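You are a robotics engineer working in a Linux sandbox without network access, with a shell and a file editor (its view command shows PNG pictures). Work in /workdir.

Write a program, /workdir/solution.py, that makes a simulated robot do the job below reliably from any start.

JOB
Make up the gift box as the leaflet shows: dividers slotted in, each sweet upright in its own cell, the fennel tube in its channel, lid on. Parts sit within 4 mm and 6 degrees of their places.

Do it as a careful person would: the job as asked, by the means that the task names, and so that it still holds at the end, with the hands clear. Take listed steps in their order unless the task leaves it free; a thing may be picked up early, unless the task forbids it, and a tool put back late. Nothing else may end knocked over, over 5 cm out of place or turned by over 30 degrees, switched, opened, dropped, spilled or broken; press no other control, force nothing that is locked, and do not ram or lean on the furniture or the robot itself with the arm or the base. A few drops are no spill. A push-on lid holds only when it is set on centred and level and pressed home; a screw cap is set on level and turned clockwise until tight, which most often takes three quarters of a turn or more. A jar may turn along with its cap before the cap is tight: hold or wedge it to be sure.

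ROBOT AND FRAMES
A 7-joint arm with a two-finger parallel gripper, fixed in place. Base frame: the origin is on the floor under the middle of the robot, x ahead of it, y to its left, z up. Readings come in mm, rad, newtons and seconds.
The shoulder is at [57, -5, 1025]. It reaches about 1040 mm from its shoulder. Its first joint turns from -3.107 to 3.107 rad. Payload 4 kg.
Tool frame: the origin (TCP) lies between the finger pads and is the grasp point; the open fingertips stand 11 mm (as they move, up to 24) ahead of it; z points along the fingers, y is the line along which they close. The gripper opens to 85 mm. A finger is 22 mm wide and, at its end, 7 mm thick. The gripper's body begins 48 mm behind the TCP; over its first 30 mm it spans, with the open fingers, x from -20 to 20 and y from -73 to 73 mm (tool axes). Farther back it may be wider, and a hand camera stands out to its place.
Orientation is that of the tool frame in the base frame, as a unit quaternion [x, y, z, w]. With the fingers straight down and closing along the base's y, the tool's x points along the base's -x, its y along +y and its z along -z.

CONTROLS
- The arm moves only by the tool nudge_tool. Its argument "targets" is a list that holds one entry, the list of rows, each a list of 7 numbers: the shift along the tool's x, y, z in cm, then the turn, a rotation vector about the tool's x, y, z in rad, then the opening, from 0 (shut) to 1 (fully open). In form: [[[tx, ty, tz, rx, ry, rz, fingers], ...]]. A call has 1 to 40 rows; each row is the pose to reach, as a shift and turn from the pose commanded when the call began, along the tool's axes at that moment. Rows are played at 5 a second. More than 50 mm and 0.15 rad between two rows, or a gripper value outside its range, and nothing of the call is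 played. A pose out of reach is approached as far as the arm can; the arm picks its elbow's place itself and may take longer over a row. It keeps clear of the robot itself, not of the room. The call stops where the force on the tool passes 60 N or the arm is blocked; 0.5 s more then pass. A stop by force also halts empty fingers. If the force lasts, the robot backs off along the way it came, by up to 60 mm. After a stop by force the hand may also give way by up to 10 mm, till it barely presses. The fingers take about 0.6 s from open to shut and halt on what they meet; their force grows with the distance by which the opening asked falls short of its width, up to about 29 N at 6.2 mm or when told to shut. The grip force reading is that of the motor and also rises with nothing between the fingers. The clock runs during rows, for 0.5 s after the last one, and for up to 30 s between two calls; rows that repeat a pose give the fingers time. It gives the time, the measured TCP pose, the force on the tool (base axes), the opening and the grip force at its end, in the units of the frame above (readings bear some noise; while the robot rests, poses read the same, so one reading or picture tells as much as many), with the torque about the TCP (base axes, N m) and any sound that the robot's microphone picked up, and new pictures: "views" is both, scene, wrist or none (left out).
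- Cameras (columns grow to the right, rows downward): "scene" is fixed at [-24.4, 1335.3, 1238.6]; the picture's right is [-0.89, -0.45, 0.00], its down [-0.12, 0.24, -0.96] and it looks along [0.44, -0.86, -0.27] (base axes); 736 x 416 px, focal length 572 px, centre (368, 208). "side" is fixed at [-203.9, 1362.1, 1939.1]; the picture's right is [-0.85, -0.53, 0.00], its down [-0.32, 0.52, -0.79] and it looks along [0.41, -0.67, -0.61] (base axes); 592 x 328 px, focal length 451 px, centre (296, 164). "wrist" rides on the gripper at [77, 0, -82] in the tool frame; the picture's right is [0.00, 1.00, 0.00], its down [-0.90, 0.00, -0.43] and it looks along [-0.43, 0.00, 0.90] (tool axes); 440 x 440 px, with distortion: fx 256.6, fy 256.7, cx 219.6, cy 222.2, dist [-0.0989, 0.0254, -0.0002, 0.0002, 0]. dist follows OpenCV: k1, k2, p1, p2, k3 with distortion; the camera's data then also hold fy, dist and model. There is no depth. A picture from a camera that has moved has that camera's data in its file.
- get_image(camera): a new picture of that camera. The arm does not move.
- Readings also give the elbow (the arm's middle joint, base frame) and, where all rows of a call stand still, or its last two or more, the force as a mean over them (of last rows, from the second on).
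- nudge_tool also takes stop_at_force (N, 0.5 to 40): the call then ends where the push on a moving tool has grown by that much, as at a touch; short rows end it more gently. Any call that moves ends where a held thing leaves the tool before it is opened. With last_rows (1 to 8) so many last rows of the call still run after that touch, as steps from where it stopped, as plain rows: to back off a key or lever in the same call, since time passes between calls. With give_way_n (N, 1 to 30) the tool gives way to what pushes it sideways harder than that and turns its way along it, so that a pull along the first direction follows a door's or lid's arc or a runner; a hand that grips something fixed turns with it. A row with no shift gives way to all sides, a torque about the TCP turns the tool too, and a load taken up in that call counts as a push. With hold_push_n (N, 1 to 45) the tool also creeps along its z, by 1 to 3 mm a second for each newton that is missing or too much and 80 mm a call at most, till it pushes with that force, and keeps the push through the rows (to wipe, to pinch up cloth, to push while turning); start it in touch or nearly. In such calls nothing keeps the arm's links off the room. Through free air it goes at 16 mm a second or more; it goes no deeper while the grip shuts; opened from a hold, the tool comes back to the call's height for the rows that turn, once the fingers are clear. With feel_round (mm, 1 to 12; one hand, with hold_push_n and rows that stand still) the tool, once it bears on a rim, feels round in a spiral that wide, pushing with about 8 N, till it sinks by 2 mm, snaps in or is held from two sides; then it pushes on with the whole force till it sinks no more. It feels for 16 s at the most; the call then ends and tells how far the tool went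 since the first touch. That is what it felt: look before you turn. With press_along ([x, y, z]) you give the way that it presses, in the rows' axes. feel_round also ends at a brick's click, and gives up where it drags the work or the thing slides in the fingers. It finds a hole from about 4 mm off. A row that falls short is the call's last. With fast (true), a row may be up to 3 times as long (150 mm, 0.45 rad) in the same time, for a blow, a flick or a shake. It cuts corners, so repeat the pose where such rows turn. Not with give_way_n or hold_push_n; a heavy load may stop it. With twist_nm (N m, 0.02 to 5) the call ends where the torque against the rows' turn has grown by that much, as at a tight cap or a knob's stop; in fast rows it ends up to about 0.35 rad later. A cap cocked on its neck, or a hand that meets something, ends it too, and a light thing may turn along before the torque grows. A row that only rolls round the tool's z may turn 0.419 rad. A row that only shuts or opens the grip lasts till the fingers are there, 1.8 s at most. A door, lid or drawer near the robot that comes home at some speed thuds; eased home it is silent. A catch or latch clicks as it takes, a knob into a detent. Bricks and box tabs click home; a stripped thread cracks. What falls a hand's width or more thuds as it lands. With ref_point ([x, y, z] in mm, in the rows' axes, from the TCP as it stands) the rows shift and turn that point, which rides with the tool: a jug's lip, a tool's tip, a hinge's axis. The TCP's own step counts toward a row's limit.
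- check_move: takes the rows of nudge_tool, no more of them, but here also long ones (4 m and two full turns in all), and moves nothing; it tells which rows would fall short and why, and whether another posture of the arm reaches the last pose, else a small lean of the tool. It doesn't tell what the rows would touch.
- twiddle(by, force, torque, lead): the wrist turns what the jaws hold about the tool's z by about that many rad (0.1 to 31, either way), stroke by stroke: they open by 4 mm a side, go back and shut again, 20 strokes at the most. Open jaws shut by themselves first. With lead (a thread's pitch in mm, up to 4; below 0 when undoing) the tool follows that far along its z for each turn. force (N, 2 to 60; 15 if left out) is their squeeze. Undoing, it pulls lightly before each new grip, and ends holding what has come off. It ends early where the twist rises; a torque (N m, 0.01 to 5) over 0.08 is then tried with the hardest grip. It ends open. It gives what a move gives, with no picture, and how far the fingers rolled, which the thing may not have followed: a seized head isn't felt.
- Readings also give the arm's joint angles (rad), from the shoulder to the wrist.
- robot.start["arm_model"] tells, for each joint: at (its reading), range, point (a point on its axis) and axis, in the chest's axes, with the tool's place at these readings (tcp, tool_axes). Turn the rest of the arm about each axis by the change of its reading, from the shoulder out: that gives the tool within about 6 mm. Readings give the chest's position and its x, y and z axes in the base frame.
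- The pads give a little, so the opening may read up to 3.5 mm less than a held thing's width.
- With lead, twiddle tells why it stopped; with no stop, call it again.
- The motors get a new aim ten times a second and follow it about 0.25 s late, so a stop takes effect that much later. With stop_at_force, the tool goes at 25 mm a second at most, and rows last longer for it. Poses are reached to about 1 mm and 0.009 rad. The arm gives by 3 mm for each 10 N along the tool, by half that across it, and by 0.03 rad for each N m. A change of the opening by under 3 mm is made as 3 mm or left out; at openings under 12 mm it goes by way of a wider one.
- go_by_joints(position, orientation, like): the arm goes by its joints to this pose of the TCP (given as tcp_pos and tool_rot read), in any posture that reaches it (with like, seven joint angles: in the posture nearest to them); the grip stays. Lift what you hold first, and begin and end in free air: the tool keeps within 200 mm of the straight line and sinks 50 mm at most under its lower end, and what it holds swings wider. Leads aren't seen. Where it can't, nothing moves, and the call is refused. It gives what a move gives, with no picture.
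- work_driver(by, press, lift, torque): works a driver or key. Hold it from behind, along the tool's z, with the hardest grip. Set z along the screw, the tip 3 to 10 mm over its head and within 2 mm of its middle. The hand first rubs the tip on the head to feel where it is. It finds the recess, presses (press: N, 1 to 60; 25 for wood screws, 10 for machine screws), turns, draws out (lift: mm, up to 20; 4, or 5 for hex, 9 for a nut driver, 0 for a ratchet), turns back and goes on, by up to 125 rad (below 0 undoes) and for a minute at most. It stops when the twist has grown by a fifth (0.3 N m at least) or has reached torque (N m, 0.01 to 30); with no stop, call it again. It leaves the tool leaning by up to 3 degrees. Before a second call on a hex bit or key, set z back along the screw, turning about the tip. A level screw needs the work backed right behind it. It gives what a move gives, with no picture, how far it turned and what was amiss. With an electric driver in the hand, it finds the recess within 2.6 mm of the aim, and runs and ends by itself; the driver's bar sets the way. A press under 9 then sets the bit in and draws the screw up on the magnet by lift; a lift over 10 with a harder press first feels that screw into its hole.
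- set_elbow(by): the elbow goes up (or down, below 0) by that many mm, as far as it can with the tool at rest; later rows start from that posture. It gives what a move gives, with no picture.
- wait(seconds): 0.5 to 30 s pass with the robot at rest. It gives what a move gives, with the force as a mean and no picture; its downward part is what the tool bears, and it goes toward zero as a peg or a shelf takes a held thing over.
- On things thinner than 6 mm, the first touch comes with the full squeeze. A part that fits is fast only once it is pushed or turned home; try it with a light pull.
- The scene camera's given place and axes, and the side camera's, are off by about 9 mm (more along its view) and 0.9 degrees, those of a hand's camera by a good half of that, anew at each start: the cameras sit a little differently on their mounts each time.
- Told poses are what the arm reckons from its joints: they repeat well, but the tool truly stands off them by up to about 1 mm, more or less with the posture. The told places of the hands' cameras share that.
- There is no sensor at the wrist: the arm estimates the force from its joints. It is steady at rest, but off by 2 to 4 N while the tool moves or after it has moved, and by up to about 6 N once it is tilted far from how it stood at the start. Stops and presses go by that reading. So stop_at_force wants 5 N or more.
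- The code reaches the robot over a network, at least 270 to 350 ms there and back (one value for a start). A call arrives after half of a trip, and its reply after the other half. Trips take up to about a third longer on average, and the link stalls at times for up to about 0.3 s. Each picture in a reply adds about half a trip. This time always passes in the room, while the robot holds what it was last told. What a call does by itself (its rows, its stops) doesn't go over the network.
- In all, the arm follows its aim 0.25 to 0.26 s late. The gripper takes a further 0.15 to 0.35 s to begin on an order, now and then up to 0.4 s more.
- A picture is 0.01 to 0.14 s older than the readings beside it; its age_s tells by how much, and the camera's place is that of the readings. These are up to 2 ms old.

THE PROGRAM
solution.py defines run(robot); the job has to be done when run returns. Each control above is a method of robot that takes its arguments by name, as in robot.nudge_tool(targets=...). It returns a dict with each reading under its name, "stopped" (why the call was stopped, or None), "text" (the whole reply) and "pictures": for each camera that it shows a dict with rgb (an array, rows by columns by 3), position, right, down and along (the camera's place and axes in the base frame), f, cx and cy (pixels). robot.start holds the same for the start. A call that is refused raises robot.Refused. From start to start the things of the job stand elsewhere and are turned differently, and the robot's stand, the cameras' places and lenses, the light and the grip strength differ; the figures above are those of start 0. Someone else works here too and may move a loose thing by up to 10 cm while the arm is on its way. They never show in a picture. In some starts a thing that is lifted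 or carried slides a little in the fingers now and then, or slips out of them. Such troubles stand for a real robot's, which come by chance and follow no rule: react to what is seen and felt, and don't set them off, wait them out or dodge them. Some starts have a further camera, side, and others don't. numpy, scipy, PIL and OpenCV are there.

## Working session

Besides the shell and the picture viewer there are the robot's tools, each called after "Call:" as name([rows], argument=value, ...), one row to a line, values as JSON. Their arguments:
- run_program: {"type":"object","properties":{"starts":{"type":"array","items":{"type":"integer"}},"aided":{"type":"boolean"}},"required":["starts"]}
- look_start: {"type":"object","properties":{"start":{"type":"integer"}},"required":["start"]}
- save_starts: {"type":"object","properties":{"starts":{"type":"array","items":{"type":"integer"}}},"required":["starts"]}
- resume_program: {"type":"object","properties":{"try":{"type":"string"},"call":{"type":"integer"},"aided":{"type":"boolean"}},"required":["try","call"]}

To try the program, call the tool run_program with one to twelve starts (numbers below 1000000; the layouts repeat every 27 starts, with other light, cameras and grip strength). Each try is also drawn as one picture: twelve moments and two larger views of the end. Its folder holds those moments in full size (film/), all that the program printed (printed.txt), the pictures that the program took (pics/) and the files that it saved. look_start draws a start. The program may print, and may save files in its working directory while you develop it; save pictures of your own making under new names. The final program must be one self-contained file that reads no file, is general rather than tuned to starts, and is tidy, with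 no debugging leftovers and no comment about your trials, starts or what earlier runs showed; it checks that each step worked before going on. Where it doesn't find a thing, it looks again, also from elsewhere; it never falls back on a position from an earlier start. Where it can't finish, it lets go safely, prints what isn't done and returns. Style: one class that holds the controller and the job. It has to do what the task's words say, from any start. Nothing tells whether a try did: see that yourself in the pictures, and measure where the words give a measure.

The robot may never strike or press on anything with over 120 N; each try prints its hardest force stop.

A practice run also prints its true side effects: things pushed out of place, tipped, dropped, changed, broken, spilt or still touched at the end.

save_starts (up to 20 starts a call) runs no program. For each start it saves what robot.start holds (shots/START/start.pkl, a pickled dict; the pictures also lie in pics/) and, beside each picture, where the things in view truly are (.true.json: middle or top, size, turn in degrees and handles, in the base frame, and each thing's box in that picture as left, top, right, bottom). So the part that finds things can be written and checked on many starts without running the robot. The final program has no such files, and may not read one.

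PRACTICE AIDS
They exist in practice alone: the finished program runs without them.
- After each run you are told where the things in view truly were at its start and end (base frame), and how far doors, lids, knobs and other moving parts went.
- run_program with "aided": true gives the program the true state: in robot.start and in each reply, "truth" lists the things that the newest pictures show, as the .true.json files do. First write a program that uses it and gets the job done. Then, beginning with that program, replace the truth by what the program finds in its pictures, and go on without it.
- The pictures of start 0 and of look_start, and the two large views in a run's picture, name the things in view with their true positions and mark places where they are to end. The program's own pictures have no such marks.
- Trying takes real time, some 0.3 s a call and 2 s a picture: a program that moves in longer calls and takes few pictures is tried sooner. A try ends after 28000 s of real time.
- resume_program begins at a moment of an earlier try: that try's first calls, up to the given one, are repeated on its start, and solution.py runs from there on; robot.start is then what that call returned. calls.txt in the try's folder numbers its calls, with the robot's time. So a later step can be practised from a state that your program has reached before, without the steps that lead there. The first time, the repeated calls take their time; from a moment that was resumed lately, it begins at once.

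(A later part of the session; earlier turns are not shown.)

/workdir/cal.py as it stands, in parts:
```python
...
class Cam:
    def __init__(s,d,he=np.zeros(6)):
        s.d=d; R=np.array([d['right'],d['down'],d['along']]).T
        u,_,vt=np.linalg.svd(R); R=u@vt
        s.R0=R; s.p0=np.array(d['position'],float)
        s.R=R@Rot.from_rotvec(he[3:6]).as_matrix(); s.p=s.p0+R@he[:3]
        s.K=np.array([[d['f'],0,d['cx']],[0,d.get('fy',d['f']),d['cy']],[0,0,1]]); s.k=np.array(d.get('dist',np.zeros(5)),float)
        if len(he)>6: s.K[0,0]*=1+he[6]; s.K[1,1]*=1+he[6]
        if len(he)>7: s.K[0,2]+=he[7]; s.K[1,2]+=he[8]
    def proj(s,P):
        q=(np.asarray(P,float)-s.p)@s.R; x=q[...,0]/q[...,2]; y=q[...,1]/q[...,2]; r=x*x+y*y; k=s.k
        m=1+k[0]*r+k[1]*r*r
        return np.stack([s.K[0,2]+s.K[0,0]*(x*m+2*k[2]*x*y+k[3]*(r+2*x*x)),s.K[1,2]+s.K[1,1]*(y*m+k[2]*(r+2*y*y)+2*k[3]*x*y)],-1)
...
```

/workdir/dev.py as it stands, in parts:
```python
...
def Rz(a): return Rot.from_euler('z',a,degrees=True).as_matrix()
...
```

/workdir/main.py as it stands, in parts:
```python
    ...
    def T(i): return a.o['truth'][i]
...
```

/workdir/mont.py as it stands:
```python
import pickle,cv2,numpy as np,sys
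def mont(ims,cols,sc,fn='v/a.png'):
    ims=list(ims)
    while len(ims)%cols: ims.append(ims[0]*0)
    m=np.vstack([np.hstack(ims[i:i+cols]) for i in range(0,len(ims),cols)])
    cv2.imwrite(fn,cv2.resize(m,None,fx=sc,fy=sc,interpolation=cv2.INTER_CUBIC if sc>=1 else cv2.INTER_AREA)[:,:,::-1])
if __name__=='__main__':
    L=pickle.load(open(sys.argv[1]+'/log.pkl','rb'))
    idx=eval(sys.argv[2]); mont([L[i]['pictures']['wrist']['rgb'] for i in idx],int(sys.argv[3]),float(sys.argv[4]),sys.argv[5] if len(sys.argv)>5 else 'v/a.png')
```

View /workdir/v/a.png

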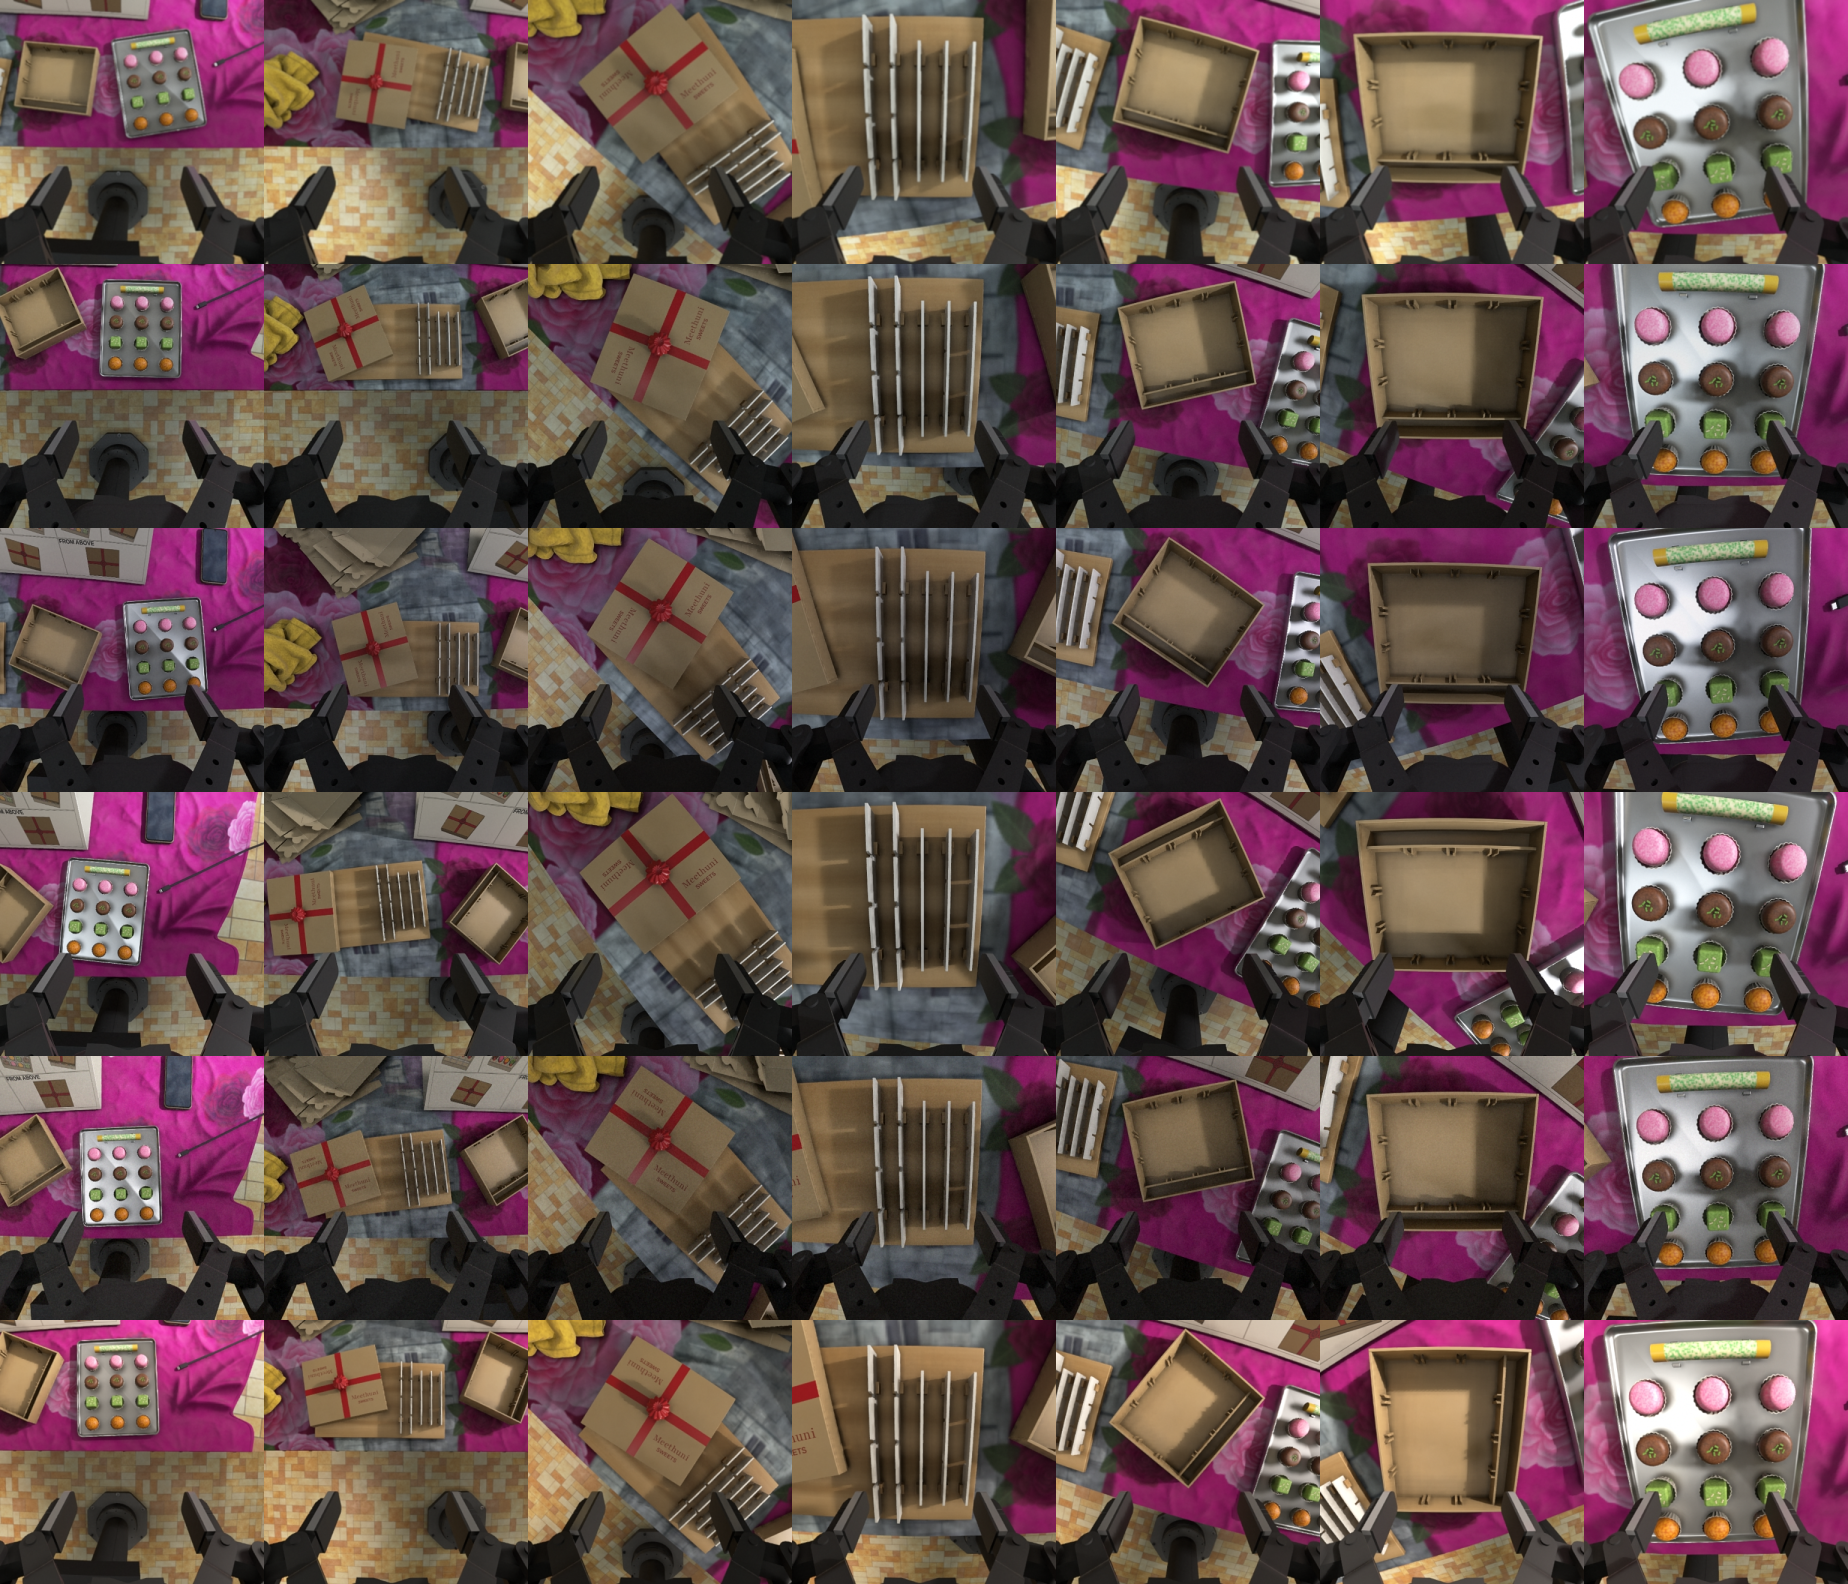

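```bash
cd /workdir; cat > t.py <<'E'
from cal import *
from dev import Rz
np.set_printoptions(linewidth=200,suppress=True)
def col(c,P):
    uv=c.proj(np.array(P,float)).astype(np.float32).reshape(1,-1,2)
    v=np.median(cv2.remap(c.d['rgb'],uv[...,0],uv[...,1],cv2.INTER_LINEAR)[0],0); return '%3d %3d %3d|'%tuple(v)
g=np.array([[x,y,0] for x in (-5,0,5) for y in (-5,0,5)])
print('   floor      channel     cloth       lid         ribbon      divider     orange      green       brown       pink        tray        cap         tube')
for s in (1,3,5,8,10,11,12,13,18,22):
    L=pickle.load(open(f'runs/006_start{s}/log.pkl','rb')); C=[Cam(l['pictures']['wrist']) for l in L]; T=L[0]['truth']
    def at(i,off,z): 
        p=np.array(T[i]['centre'])+Rz(T[i]['yaw'])@np.array([*off,0]); p[2]=z; return p
    im=L[5]['pictures']['wrist']['rgb'][100:250,200:240].reshape(-1,3); w=im[np.argsort(im[:,2])[-300]]
    print('%2d'%s,col(C[8],at(0,(0,0),763)+g),col(C[8],at(0,(0,70),770)+g*.3),col(C[8],at(0,(0,-100),760)+g),col(C[3],at(6,(40,20),788)+g),col(C[3],at(6,(50,0),788)+g*.5),'%3d %3d %3d|'%tuple(w),
      *[col(C[12],at(i,o,788)+g) for i,o in ((8,(0,0)),(11,(0,0)),(14,(0,0)),(14,(0,52)))],col(C[12],at(14,(32,26),764)+g),col(C[12],at(14,(52,96),775)+g*.4),col(C[12],at(14,(0,96),775)+g*.6))
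E
python3 t.py
```

```text
   floor      channel     cloth       lid         ribbon      divider     orange      green       brown       pink        tray        cap         tube
 1 178 154 114|  60  52  41| 148  74 109| 136 119  86| 135  35  37| 193 195 185| 203 126  46| 156 190 110| 118 102  72| 255 187 221| 181 184 182| 229 196  94| 203 236 173|
 3 144 121  89|  54  45  35|  88  55  52| 129 110  79| 124  36  38| 146 144 137| 161  97  31| 117 143  77|  92  81  52| 207 137 167| 129 128 126| 189 158  57| 157 185 132|
 5 192 159 114| 128 105  77| 108  29  70| 125 103  75| 124  35  35| 225 217 205| 208 122  38| 157 188  98| 128 100  72| 253 183 215| 173 167 160| 253 215  85| 224 244 185|
 8 150 130  98|  35  27  16| 116  96  67| 114  98  73| 119  26  30| 170 176 171| 152  95  36| 123 152  86| 101  75  59| 219 150 186| 136 140 142| 166 136  47| 153 178 136|
10 139 119  93|  50  43  35| 127  39  97| 113  96  74| 118  25  30| 142 140 139| 143  90  36| 110 134  78|  89  78  54| 214 127 170| 140 143 149| 195 162  63| 168 192 148|
11 143 123  91| 140 120  92| 101  20  72| 109  93  67| 113  24  27| 177 176 172| 188 117  46| 125 157  84| 108  79  58| 234 153 192| 130 130 129| 165 129  42| 162 175 130|
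12 190 163 122|  77  65  49|  67  14  45| 154 133  98| 155  65  56| 204 204 197| 172 103  33| 145 181  97| 119  88  68| 243 167 202| 162 161 162| 142 133 113| 148 148 145|
13 126 106  77|  38  31  22|  50  14  32| 109  93  70|  86  25  26| 172 163 157| 138  83  23| 114 139  73|  91  72  49| 218 136 171| 133 132 132| 190 163  69| 170 191 140|
18 144 125  93|  62  54  40| 108  60  89| 108  93  68|  87  18  20| 171 173 167| 153  95  25| 122 154  84| 101  85  58| 224 148 184| 135 138 139| 185 153  51| 156 180 131|
22 190 154 109|  59  49  37|  52  18  29| 145 119  84| 139  94  72| 201 193 179| 217 132  44| 147 175  89| 131  89  65| 252 187 211| 154 147 140| 134 126 115| 145 140 132|
```

```bash
cd /workdir; cat > p1.py <<'E'
"""Make up the gift box as the leaflet shows: dividers, sweets, fennel tube, lid.

Lengths are in mm and angles in rad. A pose is a 4 x 4 matrix in the base frame.
The box's frame has its origin in the middle of its underside, x along its long
side and y toward the channel.
"""
from types import SimpleNamespace

import cv2
import numpy as np
from scipy.ndimage import gaussian_filter1d
from scipy.optimize import least_squares
from scipy.spatial.transform import Rotation

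DEG = np.pi / 180

# The workplace and the parts.
BENCH = 760.0
BOARD = BENCH + 8
TRAY = BENCH + 4
BOX_HALF = np.array([95.0, 83.0])
BOX_HEIGHT = 35.0
CARD = 3.0
CHANNEL_WALL_Y = 59.5
CHANNEL_Y = 70.5
DIVIDER_HEIGHT = 20.0
GRID_TOP = CARD + DIVIDER_HEIGHT
LONG, SHORT = 182.0, 136.0
RACK = ((50.0, LONG), (25.0, LONG), (0.0, SHORT), (-25.0, SHORT), (-50.0, SHORT))
SWEET_WIDTH = 34.5
SWEET_SEEN_AT = {"laddu": 16.0, "barfi": 22.0, "peda": 20.0, "pink": 21.0}
TUBE_LENGTH, TUBE_WIDTH, TUBE_CAP = 116.0, 15.5, 14.0
LID_HALF = np.array([99.5, 87.5])
LID_HEIGHT = 20.0
RIBBON_HALF = 8.0

# The arm and the hand.
SHOULDER = np.array([60.0, 0.0, 1025.0])
WRIST_TO_TCP = 310.0
CAMERA_IN_TOOL = np.array([77.0, 0.0, -82.0])
CAMERA_LEAN = 25.4 * DEG
FULL_OPENING = 85.0


# ---------------------------------------------------------------- geometry

def wrap(angle, period=2 * np.pi):
    return (angle + period / 2) % period - period / 2


def pose(xyz=(0, 0, 0), yaw=0.0, turn=None):
    """A pose from a place and either a yaw or a rotation vector."""
    result = np.eye(4)
    result[:3, :3] = Rotation.from_rotvec([0, 0, yaw] if turn is None else turn).as_matrix()
    result[:3, 3] = xyz
    return result


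def inverse(frame):
    return np.linalg.inv(frame)


def apply(frame, points):
    return np.asarray(points, float) @ frame[:3, :3].T + frame[:3, 3]


def yaw_of(frame):
    return np.arctan2(frame[1, 0], frame[0, 0])


def tilt_of(frame):
    return np.arccos(np.clip(frame[2, 2], -1, 1))


def turn_of(frame):
    return Rotation.from_matrix(frame[:3, :3]).as_rotvec()


def shifted(frame, dx=0.0, dy=0.0, dz=0.0):
    return pose((dx, dy, dz)) @ frame


def apart(a, b):
    return np.linalg.norm(a[:3, 3] - b[:3, 3])


def corners(xs, ys, zs):
    return np.array([(x, y, z) for x in xs for y in ys for z in zs], float)


def tip_length(opening):
    """How far the fingertips stand ahead of the TCP; they swing on 57.5 mm links."""
    return np.sqrt(57.5 ** 2 - (opening / 2 - 5.5) ** 2) - 33.0


# ---------------------------------------------------------------- pictures

def make_view(picture, mount, tool, opening):
    """A wrist picture with its corrected camera pose and a mask of what the fingers leave free."""
    told = pose(picture["position"])
    axes = np.column_stack([picture["right"], picture["down"], picture["along"]])
    told[:3, :3] = Rotation.from_matrix(axes).as_matrix()
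    rgb = np.asarray(picture["rgb"], np.float32)
    view = SimpleNamespace(
        rgb=rgb, told=told, camera=told @ mount, tool=tool,
        lens=np.array([[picture["f"], 0, picture["cx"]],
                       [0, picture.get("fy", picture["f"]), picture["cy"]], [0, 0, 1]]),
        dist=np.array(picture.get("dist", np.zeros(5)), float),
        free=np.zeros(rgb.shape[:2], np.uint8))
    view.free[2:int(0.9 * rgb.shape[0]), 2:-2] = 1
    tip = tip_length(opening)
    for side in (-1, 1):
        inner = side * (opening / 2 - 2)
        hide(view, apply(tool, corners((-13, 13), (inner, inner + side * 17), (tip + 2, tip - 45))))
        hide(view, apply(tool, corners((-20, 20), (inner - side * 8, side * 75), (tip - 47, -48))))
    return view


def project(view, points):
    local = apply(inverse(view.camera), points)
    depth = np.maximum(local[..., 2], 1.0)
    x, y = local[..., 0] / depth, local[..., 1] / depth
    r2 = np.minimum(x * x + y * y, 2.5)
    k1, k2, p1, p2, k3 = view.dist
    radial = 1 + r2 * (k1 + r2 * (k2 + r2 * k3))
    u = x * radial + 2 * p1 * x * y + p2 * (r2 + 2 * x * x)
    v = y * radial + 2 * p2 * x * y + p1 * (r2 + 2 * y * y)
    return np.stack([u, v], -1) * np.diag(view.lens)[:2] + view.lens[:2, 2] - PIXEL_MIDDLE


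def hide(view, points):
    """Marks the outline of these points as covered."""
    outline = cv2.convexHull(np.clip(project(view, points), -3000, 3000).astype(np.int32))
    cv2.fillConvexPoly(view.free, outline, 0)


def sample(view, points):
    """The colours at a 2-D array of points, and whether each is in free sight."""
    where = np.clip(project(view, points), -3000, 3000).astype(np.float32)
    colours = cv2.remap(view.rgb, where, None, cv2.INTER_CUBIC)
    return np.maximum(colours, 0), cv2.remap(view.free, where, None, cv2.INTER_NEAREST) > 0


def grid(half_x, half_y, step):
    nx, ny = int(half_x / step), int(half_y / step)
    return np.meshgrid(np.arange(-nx, nx + 1) * step, np.arange(-ny, ny + 1) * step)


def plan(view, frame, half_x, half_y, step):
    """The picture as it falls on the x-y plane of a frame: colours, sight mask, x and y."""
    x, y = grid(half_x, half_y, step)
    colours, seen = sample(view, apply(frame, np.stack([x, y, 0 * x], -1)))
    return colours, seen, x, y


def ramp(value, zero, one):
    return np.clip((value - zero) / (one - zero), 0, 1)


def likeness(colours, material):
    """From 0 to 1: how much each colour looks like the material."""
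    colours = np.ascontiguousarray(colours, np.float32)
    hue, sat, val = np.moveaxis(cv2.cvtColor(colours + 1, cv2.COLOR_RGB2HSV), -1, 0)

    def near(middle, half, soft):
        return ramp(np.abs(wrap(hue - middle, 360)), half + soft, half)

    if material == "card":
        return near(35, 15, 12) * ramp(sat, 0.14, 0.26)
    if material == "white":
        return ramp(sat, 0.30, 0.16) * ramp(val, 50, 110)
    if material == "ribbon":
        return near(0, 9, 9) * ramp(sat, 0.40, 0.58) * ramp(val, 25, 45)
    if material == "laddu":
        return near(29, 8, 5) * ramp(sat, 0.58, 0.68) * ramp(val, 60, 90)
    if material == "barfi":
        return near(88, 24, 14) * ramp(sat, 0.20, 0.32) * ramp(val, 25, 50)
    if material == "peda":
        return near(17, 9, 5) * ramp(sat, 0.22, 0.34) * ramp(sat, 0.80, 0.70) * ramp(val, 20, 35)
    if material == "pink":
        return near(330, 16, 10) * ramp(sat, 0.08, 0.16) * ramp(sat, 0.66, 0.54) * ramp(val, 70, 110)
    if material == "cap":
        return near(46, 7, 4) * ramp(sat, 0.42, 0.55) * ramp(val, 50, 90)
    return near(85, 35, 15) * ramp(sat, 0.08, 0.16) * ramp(val, 60, 100)  # fennel


def mean_over(mask):
    return mask.astype(np.float32) / max(1, mask.sum())


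def sweep(layers, template, reach, step, yaws):
    """Slides a template over plan layers at each yaw. Gives, per cell, the best score and its yaw."""
    x, y = grid(reach, reach, step)
    best = np.full(layers[0].shape, -np.inf, np.float32)
    best_yaw = np.zeros(layers[0].shape)
    for yaw in yaws:
        u, v = np.cos(yaw) * x + np.sin(yaw) * y, np.cos(yaw) * y - np.sin(yaw) * x
        score = sum(cv2.filter2D(layer.astype(np.float32), -1, kernel, borderType=cv2.BORDER_CONSTANT)
                    for layer, kernel in zip(layers, template(u, v)))
        best_yaw[score > best] = yaw
        best = np.maximum(best, score)
    return best, best_yaw


def peak(score, yaws, x, y, centre, z):
    """The best cell of a sweep: its score and pose."""
    at = np.unravel_index(np.argmax(score), score.shape)
    return float(score[at]), pose((centre[0] + x[at], centre[1] + y[at], z), yaws[at])


# ---------------------------------------------------------------- edges

def find_edges(view, frame, edges, span, material=None, chunk=10.0):
    """Looks for a model's straight edges within span of where the frame puts them.

    An edge is (axis, place, z, start, end, side): the line where that axis equals place.
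    With a material, it is where the material ends toward side; without, any step in colour.
    Gives one row per piece found: its ray in the camera's axes, axis, place and z.
    """
    step = max(0.2, span / 16)
    offsets = np.arange(-span - 1.6, span + 1.61, step)
    inside = np.abs(offsets) <= span
    hits = []
    for axis, place, z, start, end, side in edges:
        pieces = max(1, int((end - start) / chunk))
        along = start + (np.arange(pieces * 6) + 0.5) * (end - start) / (pieces * 6)
        points = np.full((len(along), len(offsets), 3), float(z))
        points[..., axis] = place + offsets
        points[..., 1 - axis] = along[:, None]
        colours, seen = sample(view, apply(frame, points))
        profiles = colours.reshape(pieces, 6, -1, 3).mean(1)
        seen = seen.reshape(pieces, -1).all(1)
        if material:
            slope = -side * gaussian_filter1d(likeness(profiles, material), 0.7 / step, 1, order=1) / step
            least = 0.12
        else:
            slope = np.linalg.norm(gaussian_filter1d(profiles, 0.3 / step, 1, order=1), axis=2) / step
            least = 7.0
        for piece in np.flatnonzero(seen):
            i = np.argmax(np.where(inside, slope[piece], -np.inf))
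            before, top, after = slope[piece, i - 1:i + 2]
            if top < least or top < before or top < after:
                continue
            point = points[piece * 6:piece * 6 + 6, i].mean(0)
            point[axis] += step * 0.5 * (before - after) / min(before - 2 * top + after, -1e-9)
            ray = apply(inverse(view.camera) @ frame, point)
            hits.append([*ray / np.linalg.norm(ray), axis, place, z])
    return np.array(hits).reshape(-1, 6)


def edge_errors(camera, frame, hits):
    """How far each piece of edge lies from its line in the model."""
    local = inverse(frame) @ camera
    rays = hits[:, :3] @ local[:3, :3].T
    points = local[:3, 3] + rays * ((hits[:, 5] - local[2, 3]) / rays[:, 2])[:, None]
    return np.where(hits[:, 3] == 0, points[:, 0], points[:, 1]) - hits[:, 4]


def fit_edges(view, frame, hits, tolerance, slack):
    """Moves a frame onto its edges. Slack is the likely error in x, y, z and about these axes."""
    slack = np.asarray(slack, float)

    def moved(change):
        return frame @ pose(change[:3] * slack[:3], turn=change[3:] * slack[3:])

    def errors(change):
        return np.r_[edge_errors(view.camera, moved(change), hits), 0.3 * tolerance * change]

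    return moved(least_squares(errors, np.zeros(6), loss="cauchy", f_scale=tolerance).x)


# ---------------------------------------------------------------- the box

def rim_edges(half, z, margin):
    return [(axis, side * half[axis], z, margin - half[1 - axis], half[1 - axis] - margin, side)
            for axis in (0, 1) for side in (-1, 1)]


def box_outline(view, box):
    """The edges that part the box from the cloth: its rim, or the foot of a wall that faces the camera."""
    eye = apply(inverse(box), view.camera[:3, 3])
    return [(axis, place, 0.0 if side * (eye[axis] - place) > 0 else z, start, end, side)
            for axis, place, z, start, end, side in rim_edges(BOX_HALF, BOX_HEIGHT, 5)]


def box_edges(view, box):
    """The rim's edges, but for those that are seen too close to another one."""
    eye = apply(inverse(box), view.camera[:3, 3])
    outer = [edge for edge in rim_edges(BOX_HALF, BOX_HEIGHT, 5)
             if not -1 < edge[5] * (eye[edge[0]] - edge[1]) < 12]
    return outer + rim_edges(BOX_HALF - CARD, BOX_HEIGHT, 3)


def refine_box(view, box, span=9.0, lift=0.6):
    """The box's pose from its rim, near a guess. None if too little of the rim is there."""
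    for reach in (span, 3.0):
        hits = find_edges(view, box, box_outline(view, box), reach, "card")
        if len(hits) < 10:
            return None
        box = fit_edges(view, box, hits, reach / 4, (10, 10, lift, 0, 0, 0.1))
    for reach, tolerance in ((1.5, 0.5), (1.1, 0.25)):
        hits = find_edges(view, box, box_edges(view, box), reach)
        if len(hits) < 10:
            return None
        box = fit_edges(view, box, hits, tolerance, (3, 3, lift, lift / 200, lift / 200, 0.03))
    hits = hits[np.abs(edge_errors(view.camera, box, hits)) < 0.6]
    if min(np.sum(hits[:, 3] == 0), np.sum(hits[:, 3] == 1)) < 6 or len(hits) < 24:
        return None
    return SimpleNamespace(pose=box, hits=hits)


def search_box(view, centre, radius):
    """The best place for an open box round a point: score and pose, with the channel on either side."""
    step, reach = 2.5, 140
    rim, seen, x, y = plan(view, pose((*centre[:2], BENCH + BOX_HEIGHT)), radius + reach, radius + reach, step)
    foot, foot_seen, _, _ = plan(view, pose((*centre[:2], BENCH)), radius + reach, radius + reach, step)
    card = likeness(rim, "card") * 2 - 1
    beyond = np.minimum(card, likeness(foot, "card") * 2 - 1)

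    def template(u, v):
        out = np.maximum(np.abs(u) - BOX_HALF[0], np.abs(v) - BOX_HALF[1])
        return (mean_over((out < 0) & (out > -6)) / 2, -mean_over((out > 0.5) & (out < 7)) / 2,
                -3 * mean_over(out < -10))

    layers = (card * seen, beyond * (seen & foot_seen), likeness(rim, "ribbon") * seen)
    score, yaws = sweep(layers, template, reach, step, np.arange(0, 180, 3) * DEG)
    return peak(np.where(np.hypot(x, y) <= radius, score, -1), yaws, x, y, centre, BENCH)


def channel_side(view, box):
    """Above 0 where the channel's wall shows on the frame's +y side, below 0 on the other."""
    strengths = []
    for side in (1, -1):
        colours, seen, _, y = plan(view, box @ pose((0, side * CHANNEL_WALL_Y, GRID_TOP)), 80, 4, 0.5)
        shade = np.log(cv2.blur(colours.sum(2), (12, 1)) + 10)
        steps = np.abs(shade[3:] - shade[:-3]).max(0)[seen.all(0)]
        strengths.append(np.percentile(steps, 25) if len(steps) > 80 else np.nan)
    return strengths[0] - strengths[1]


def calibrate(sightings, mount, box):
    """The camera's true place on the hand, from edges of the same box seen from several sides."""
    def solved(change):
        return (mount @ pose(change[:3], turn=change[3:6] / 200),
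                box @ pose((change[6], change[7], 0), change[8] / 200))

    def errors(change):
        new_mount, new_box = solved(change)
        return np.concatenate([edge_errors(view.told @ new_mount, new_box, hits) for view, hits in sightings]
                              + [0.05 * change[:6]])

    change = least_squares(errors, np.zeros(9), loss="soft_l1", f_scale=0.3).x
    new_mount, new_box = solved(change)
    worst = max(np.median(np.abs(edge_errors(view.told @ new_mount, new_box, hits))) for view, hits in sightings)
    return new_mount, new_box, worst
E
sed -i 's/^FULL_OPENING = 85.0/FULL_OPENING = 85.0\nPIXEL_MIDDLE = 0.0/' p1.py
cat > tu.py <<'E'
from p1 import *
import pickle,time
from mont import mont
np.set_printoptions(linewidth=200,suppress=True,precision=2)
def toolof(l):
    T=pose(l['tcp_pos']); T[:3,:3]=Rotation.from_quat(l['tool_rot']).as_matrix(); return T
def V(l,mount=np.eye(4)): return make_view(l['pictures']['wrist'],mount,toolof(l),l['gripper_width'])
def load(s,r='006'): return pickle.load(open(f'runs/{r}_start{s}/log.pkl','rb'))
SS=(1,3,5,8,10,11,12,13,18,22)
def err(P,t,per=360): return np.r_[P[:2,3]-t['centre'][:2],P[2,3]-760,wrap(yaw_of(P)/DEG-t['yaw'],per)]
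E
cat > t.py <<'E'
from tu import *
M={}
for s in SS:
    L=load(s); T=L[0]['truth']; t0=time.time()
    r=[search_box(V(l),(650,l['tcp_pos'][1]),220) for l in L[:3]]
    sc,box=max(r,key=lambda a:a[0])
    print(s,np.array([a[0] for a in r]),err(box,T[0],180),'%.1fs'%(time.time()-t0),end=' ')
    idx=(7,8,9,10); mount=np.eye(4)
    for it in range(2):
        S=[];cs=[]
        for i in idx:
            v=V(L[i],mount); f=refine_box(v,box,12 if it==0 else 5,lift=4 if it==0 else .6); S.append((v,f.hits)); cs.append(channel_side(v,f.pose))
        if np.nansum(cs)<0: 
            box=box@pose(yaw=np.pi); S=[(v,refine_box(v,box,12,4).hits) for v,_ in S]
        mount,box,w=calibrate(S,mount,box)
    print('cs',np.array(cs),'n',[len(h) for _,h in S],'w %.2f'%w,'mount',mount[:3,3],turn_of(mount)/DEG,'err',err(box,T[0]))
    M[s]=mount
    print('     ',*[err(refine_box(V(L[i],mount),box,5).pose,dict(centre=box[:3,3],yaw=yaw_of(box)/DEG)) for i in (7,8,9,10,11)])
pickle.dump(M,open('mounts.pkl','wb'))
E
python3 t.py
```

```text
1 [0.86 0.86 0.6 ] [-1.   4.3  0.  -2. ] 2.8s cs [0.3  0.36 0.35 0.52] n [116, 116, 110, 94] w 0.23 mount [ 5.31 -2.94  1.56] [-0.36 -0.07 -0.08] err [ 0.44  0.36  0.   -0.48]
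      [-0.04 -0.08  0.03 -0.01] [0.08 0.06 0.15 0.04] [-0.05  0.   -0.1  -0.02] [-0.02  0.02  0.02 -0.01] [ 0.01 -0.05  0.11 -0.04]
3 [0.41 0.92 0.63] [ 0.5 -1.   0.   0. ] 2.2s cs [0.34 0.45 0.5  0.73] n [123, 121, 115, 97] w 0.13 mount [ 3.49 -1.95 -0.73] [-0.25 -0.98  0.73] err [ 1.1   0.18  0.   -0.91]
      [-0.01  0.1  -0.17 -0.04] [-0.01 -0.11  0.1   0.03] [-0.01  0.15  0.21  0.01] [ 0.03  0.05 -0.    0.  ] [ 0.13 -0.08 -0.09 -0.04]
5 [0.91 0.92 0.65] [-2.5 -0.7  0.   0. ] 2.2s cs [0.66 0.56 0.73 0.81] n [123, 125, 124, 96] w 0.14 mount [ 1.15 -4.89  2.67] [-0.4  -0.19 -0.39] err [ 0.2  -0.79  0.    0.24]
      [-0.07 -0.01 -0.02 -0.02] [ 0.16 -0.02  0.05  0.02] [-0.09  0.09  0.04  0.03] [-0.04 -0.03  0.08 -0.02] [ 0.12  0.01 -0.12  0.  ]
8 [0.38 0.91 0.6 ] [ 5.5  4.1  0.  -1. ] 2.5s cs [0.63 0.65 0.71 0.87] n [120, 120, 124, 95] w 0.28 mount [ 1.37  2.   -5.01] [-0.66 -0.12  0.27] err [ 2.13  0.28  0.   -0.77]
      [-0.06 -0.1   0.18 -0.03] [0.12 0.13 0.45 0.01] [-0.06 -0.09 -0.62  0.03] [-0.06  0.02  0.1  -0.01] [ 0.08  0.4   0.05 -0.02]
10 [0.69 0.52 0.48] [ 2.5 -5.2  0.  -2. ] 3.8s cs [0.46 0.52 0.58 0.76] n [130, 130, 129, 105] w 0.16 mount [-3.55  3.64 -9.3 ] [ 0.12  0.59 -0.24] err [ 0.61  0.47  0.   -0.56]
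      [0.07 0.08 0.24 0.  ] [-0.19 -0.09 -0.05  0.02] [ 0.11 -0.05 -0.09 -0.  ] [ 0.01 -0.02 -0.03  0.02] [ 0.14  0.01 -0.15  0.01]
11 [0.24 0.92 0.65] [2.5 3.3 0.  0. ] 3.8s cs [0.86 0.93 0.83 0.87] n [123, 125, 125, 98] w 0.13 mount [1.97 2.28 4.47] [-0.07 -0.03 -0.25] err [-0.88 -0.76  0.   -0.26]
      [-0.14  0.1  -0.28  0.03] [ 0.09 -0.14  0.11 -0.  ] [-0.06  0.15  0.09 -0.01] [-0.04  0.05  0.08 -0.02] [ 0.24 -0.15  0.1   0.02]
12 [0.89 0.78 0.49] [ -8.5 -11.1   0.    1. ] 3.3s cs [0.46 0.47 0.46 0.6 ] n [117, 114, 115, 96] w 0.20 mount [-7.6  -2.37 -6.88] [-0.05 -0.1   0.51] err [-1.04 -0.08  0.   -0.39]
      [0.11 0.01 0.39 0.01] [-0.19  0.07 -0.07  0.01] [ 0.05 -0.09 -0.   -0.05] [ 0.04  0.03 -0.02  0.  ] [ 0.06  0.18 -0.01 -0.  ]
13 [0.4  0.48 0.46] [ 3.5 -3.2  0.  -1. ] 2.3s cs [0.63 0.71 0.8  0.83] n [127, 124, 126, 97] w 0.13 mount [ -0.4    3.1  -12.87] [-0.11 -0.12  0.55] err [ 0.15 -0.41  0.   -0.34]
      [-0.01  0.02 -0.29 -0.03] [0.03 0.04 0.31 0.02] [-0.07  0.08  0.21  0.04] [-0.07  0.03  0.03 -0.04] [ 0.01  0.16 -0.21  0.01]
18 [0.33 0.92 0.68] [3.  1.3 0.  1. ] 2.3s cs [0.52 0.45 0.55 0.56] n [115, 109, 107, 92] w 0.17 mount [-4.48  2.23  2.76] [0.07 0.3  0.85] err [ 0.21  0.99  0.   -0.22]
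      [ 0.05  0.03 -0.    0.01] [-0.1   0.02  0.1  -0.02] [ 0.05 -0.02  0.15 -0.03] [-0.03  0.01 -0.   -0.01] [ 0.01  0.05 -0.22 -0.04]
22 [0.38 0.89 0.68] [-8.5  3.6  0.  -1. ] 2.3s cs [0.67 0.93 0.75 0.83] n [115, 112, 116, 98] w 0.16 mount [ 1.74 -7.93 -3.88] [-0.33  0.3  -0.1 ] err [ 0.1   0.03  0.   -0.03]
      [-0.05  0.07 -0.32  0.  ] [ 0.02 -0.02  0.21  0.02] [ 0.02  0.02  0.06 -0.01] [-0.09  0.05  0.19  0.  ] [0.02 0.35 0.1  0.01]
```

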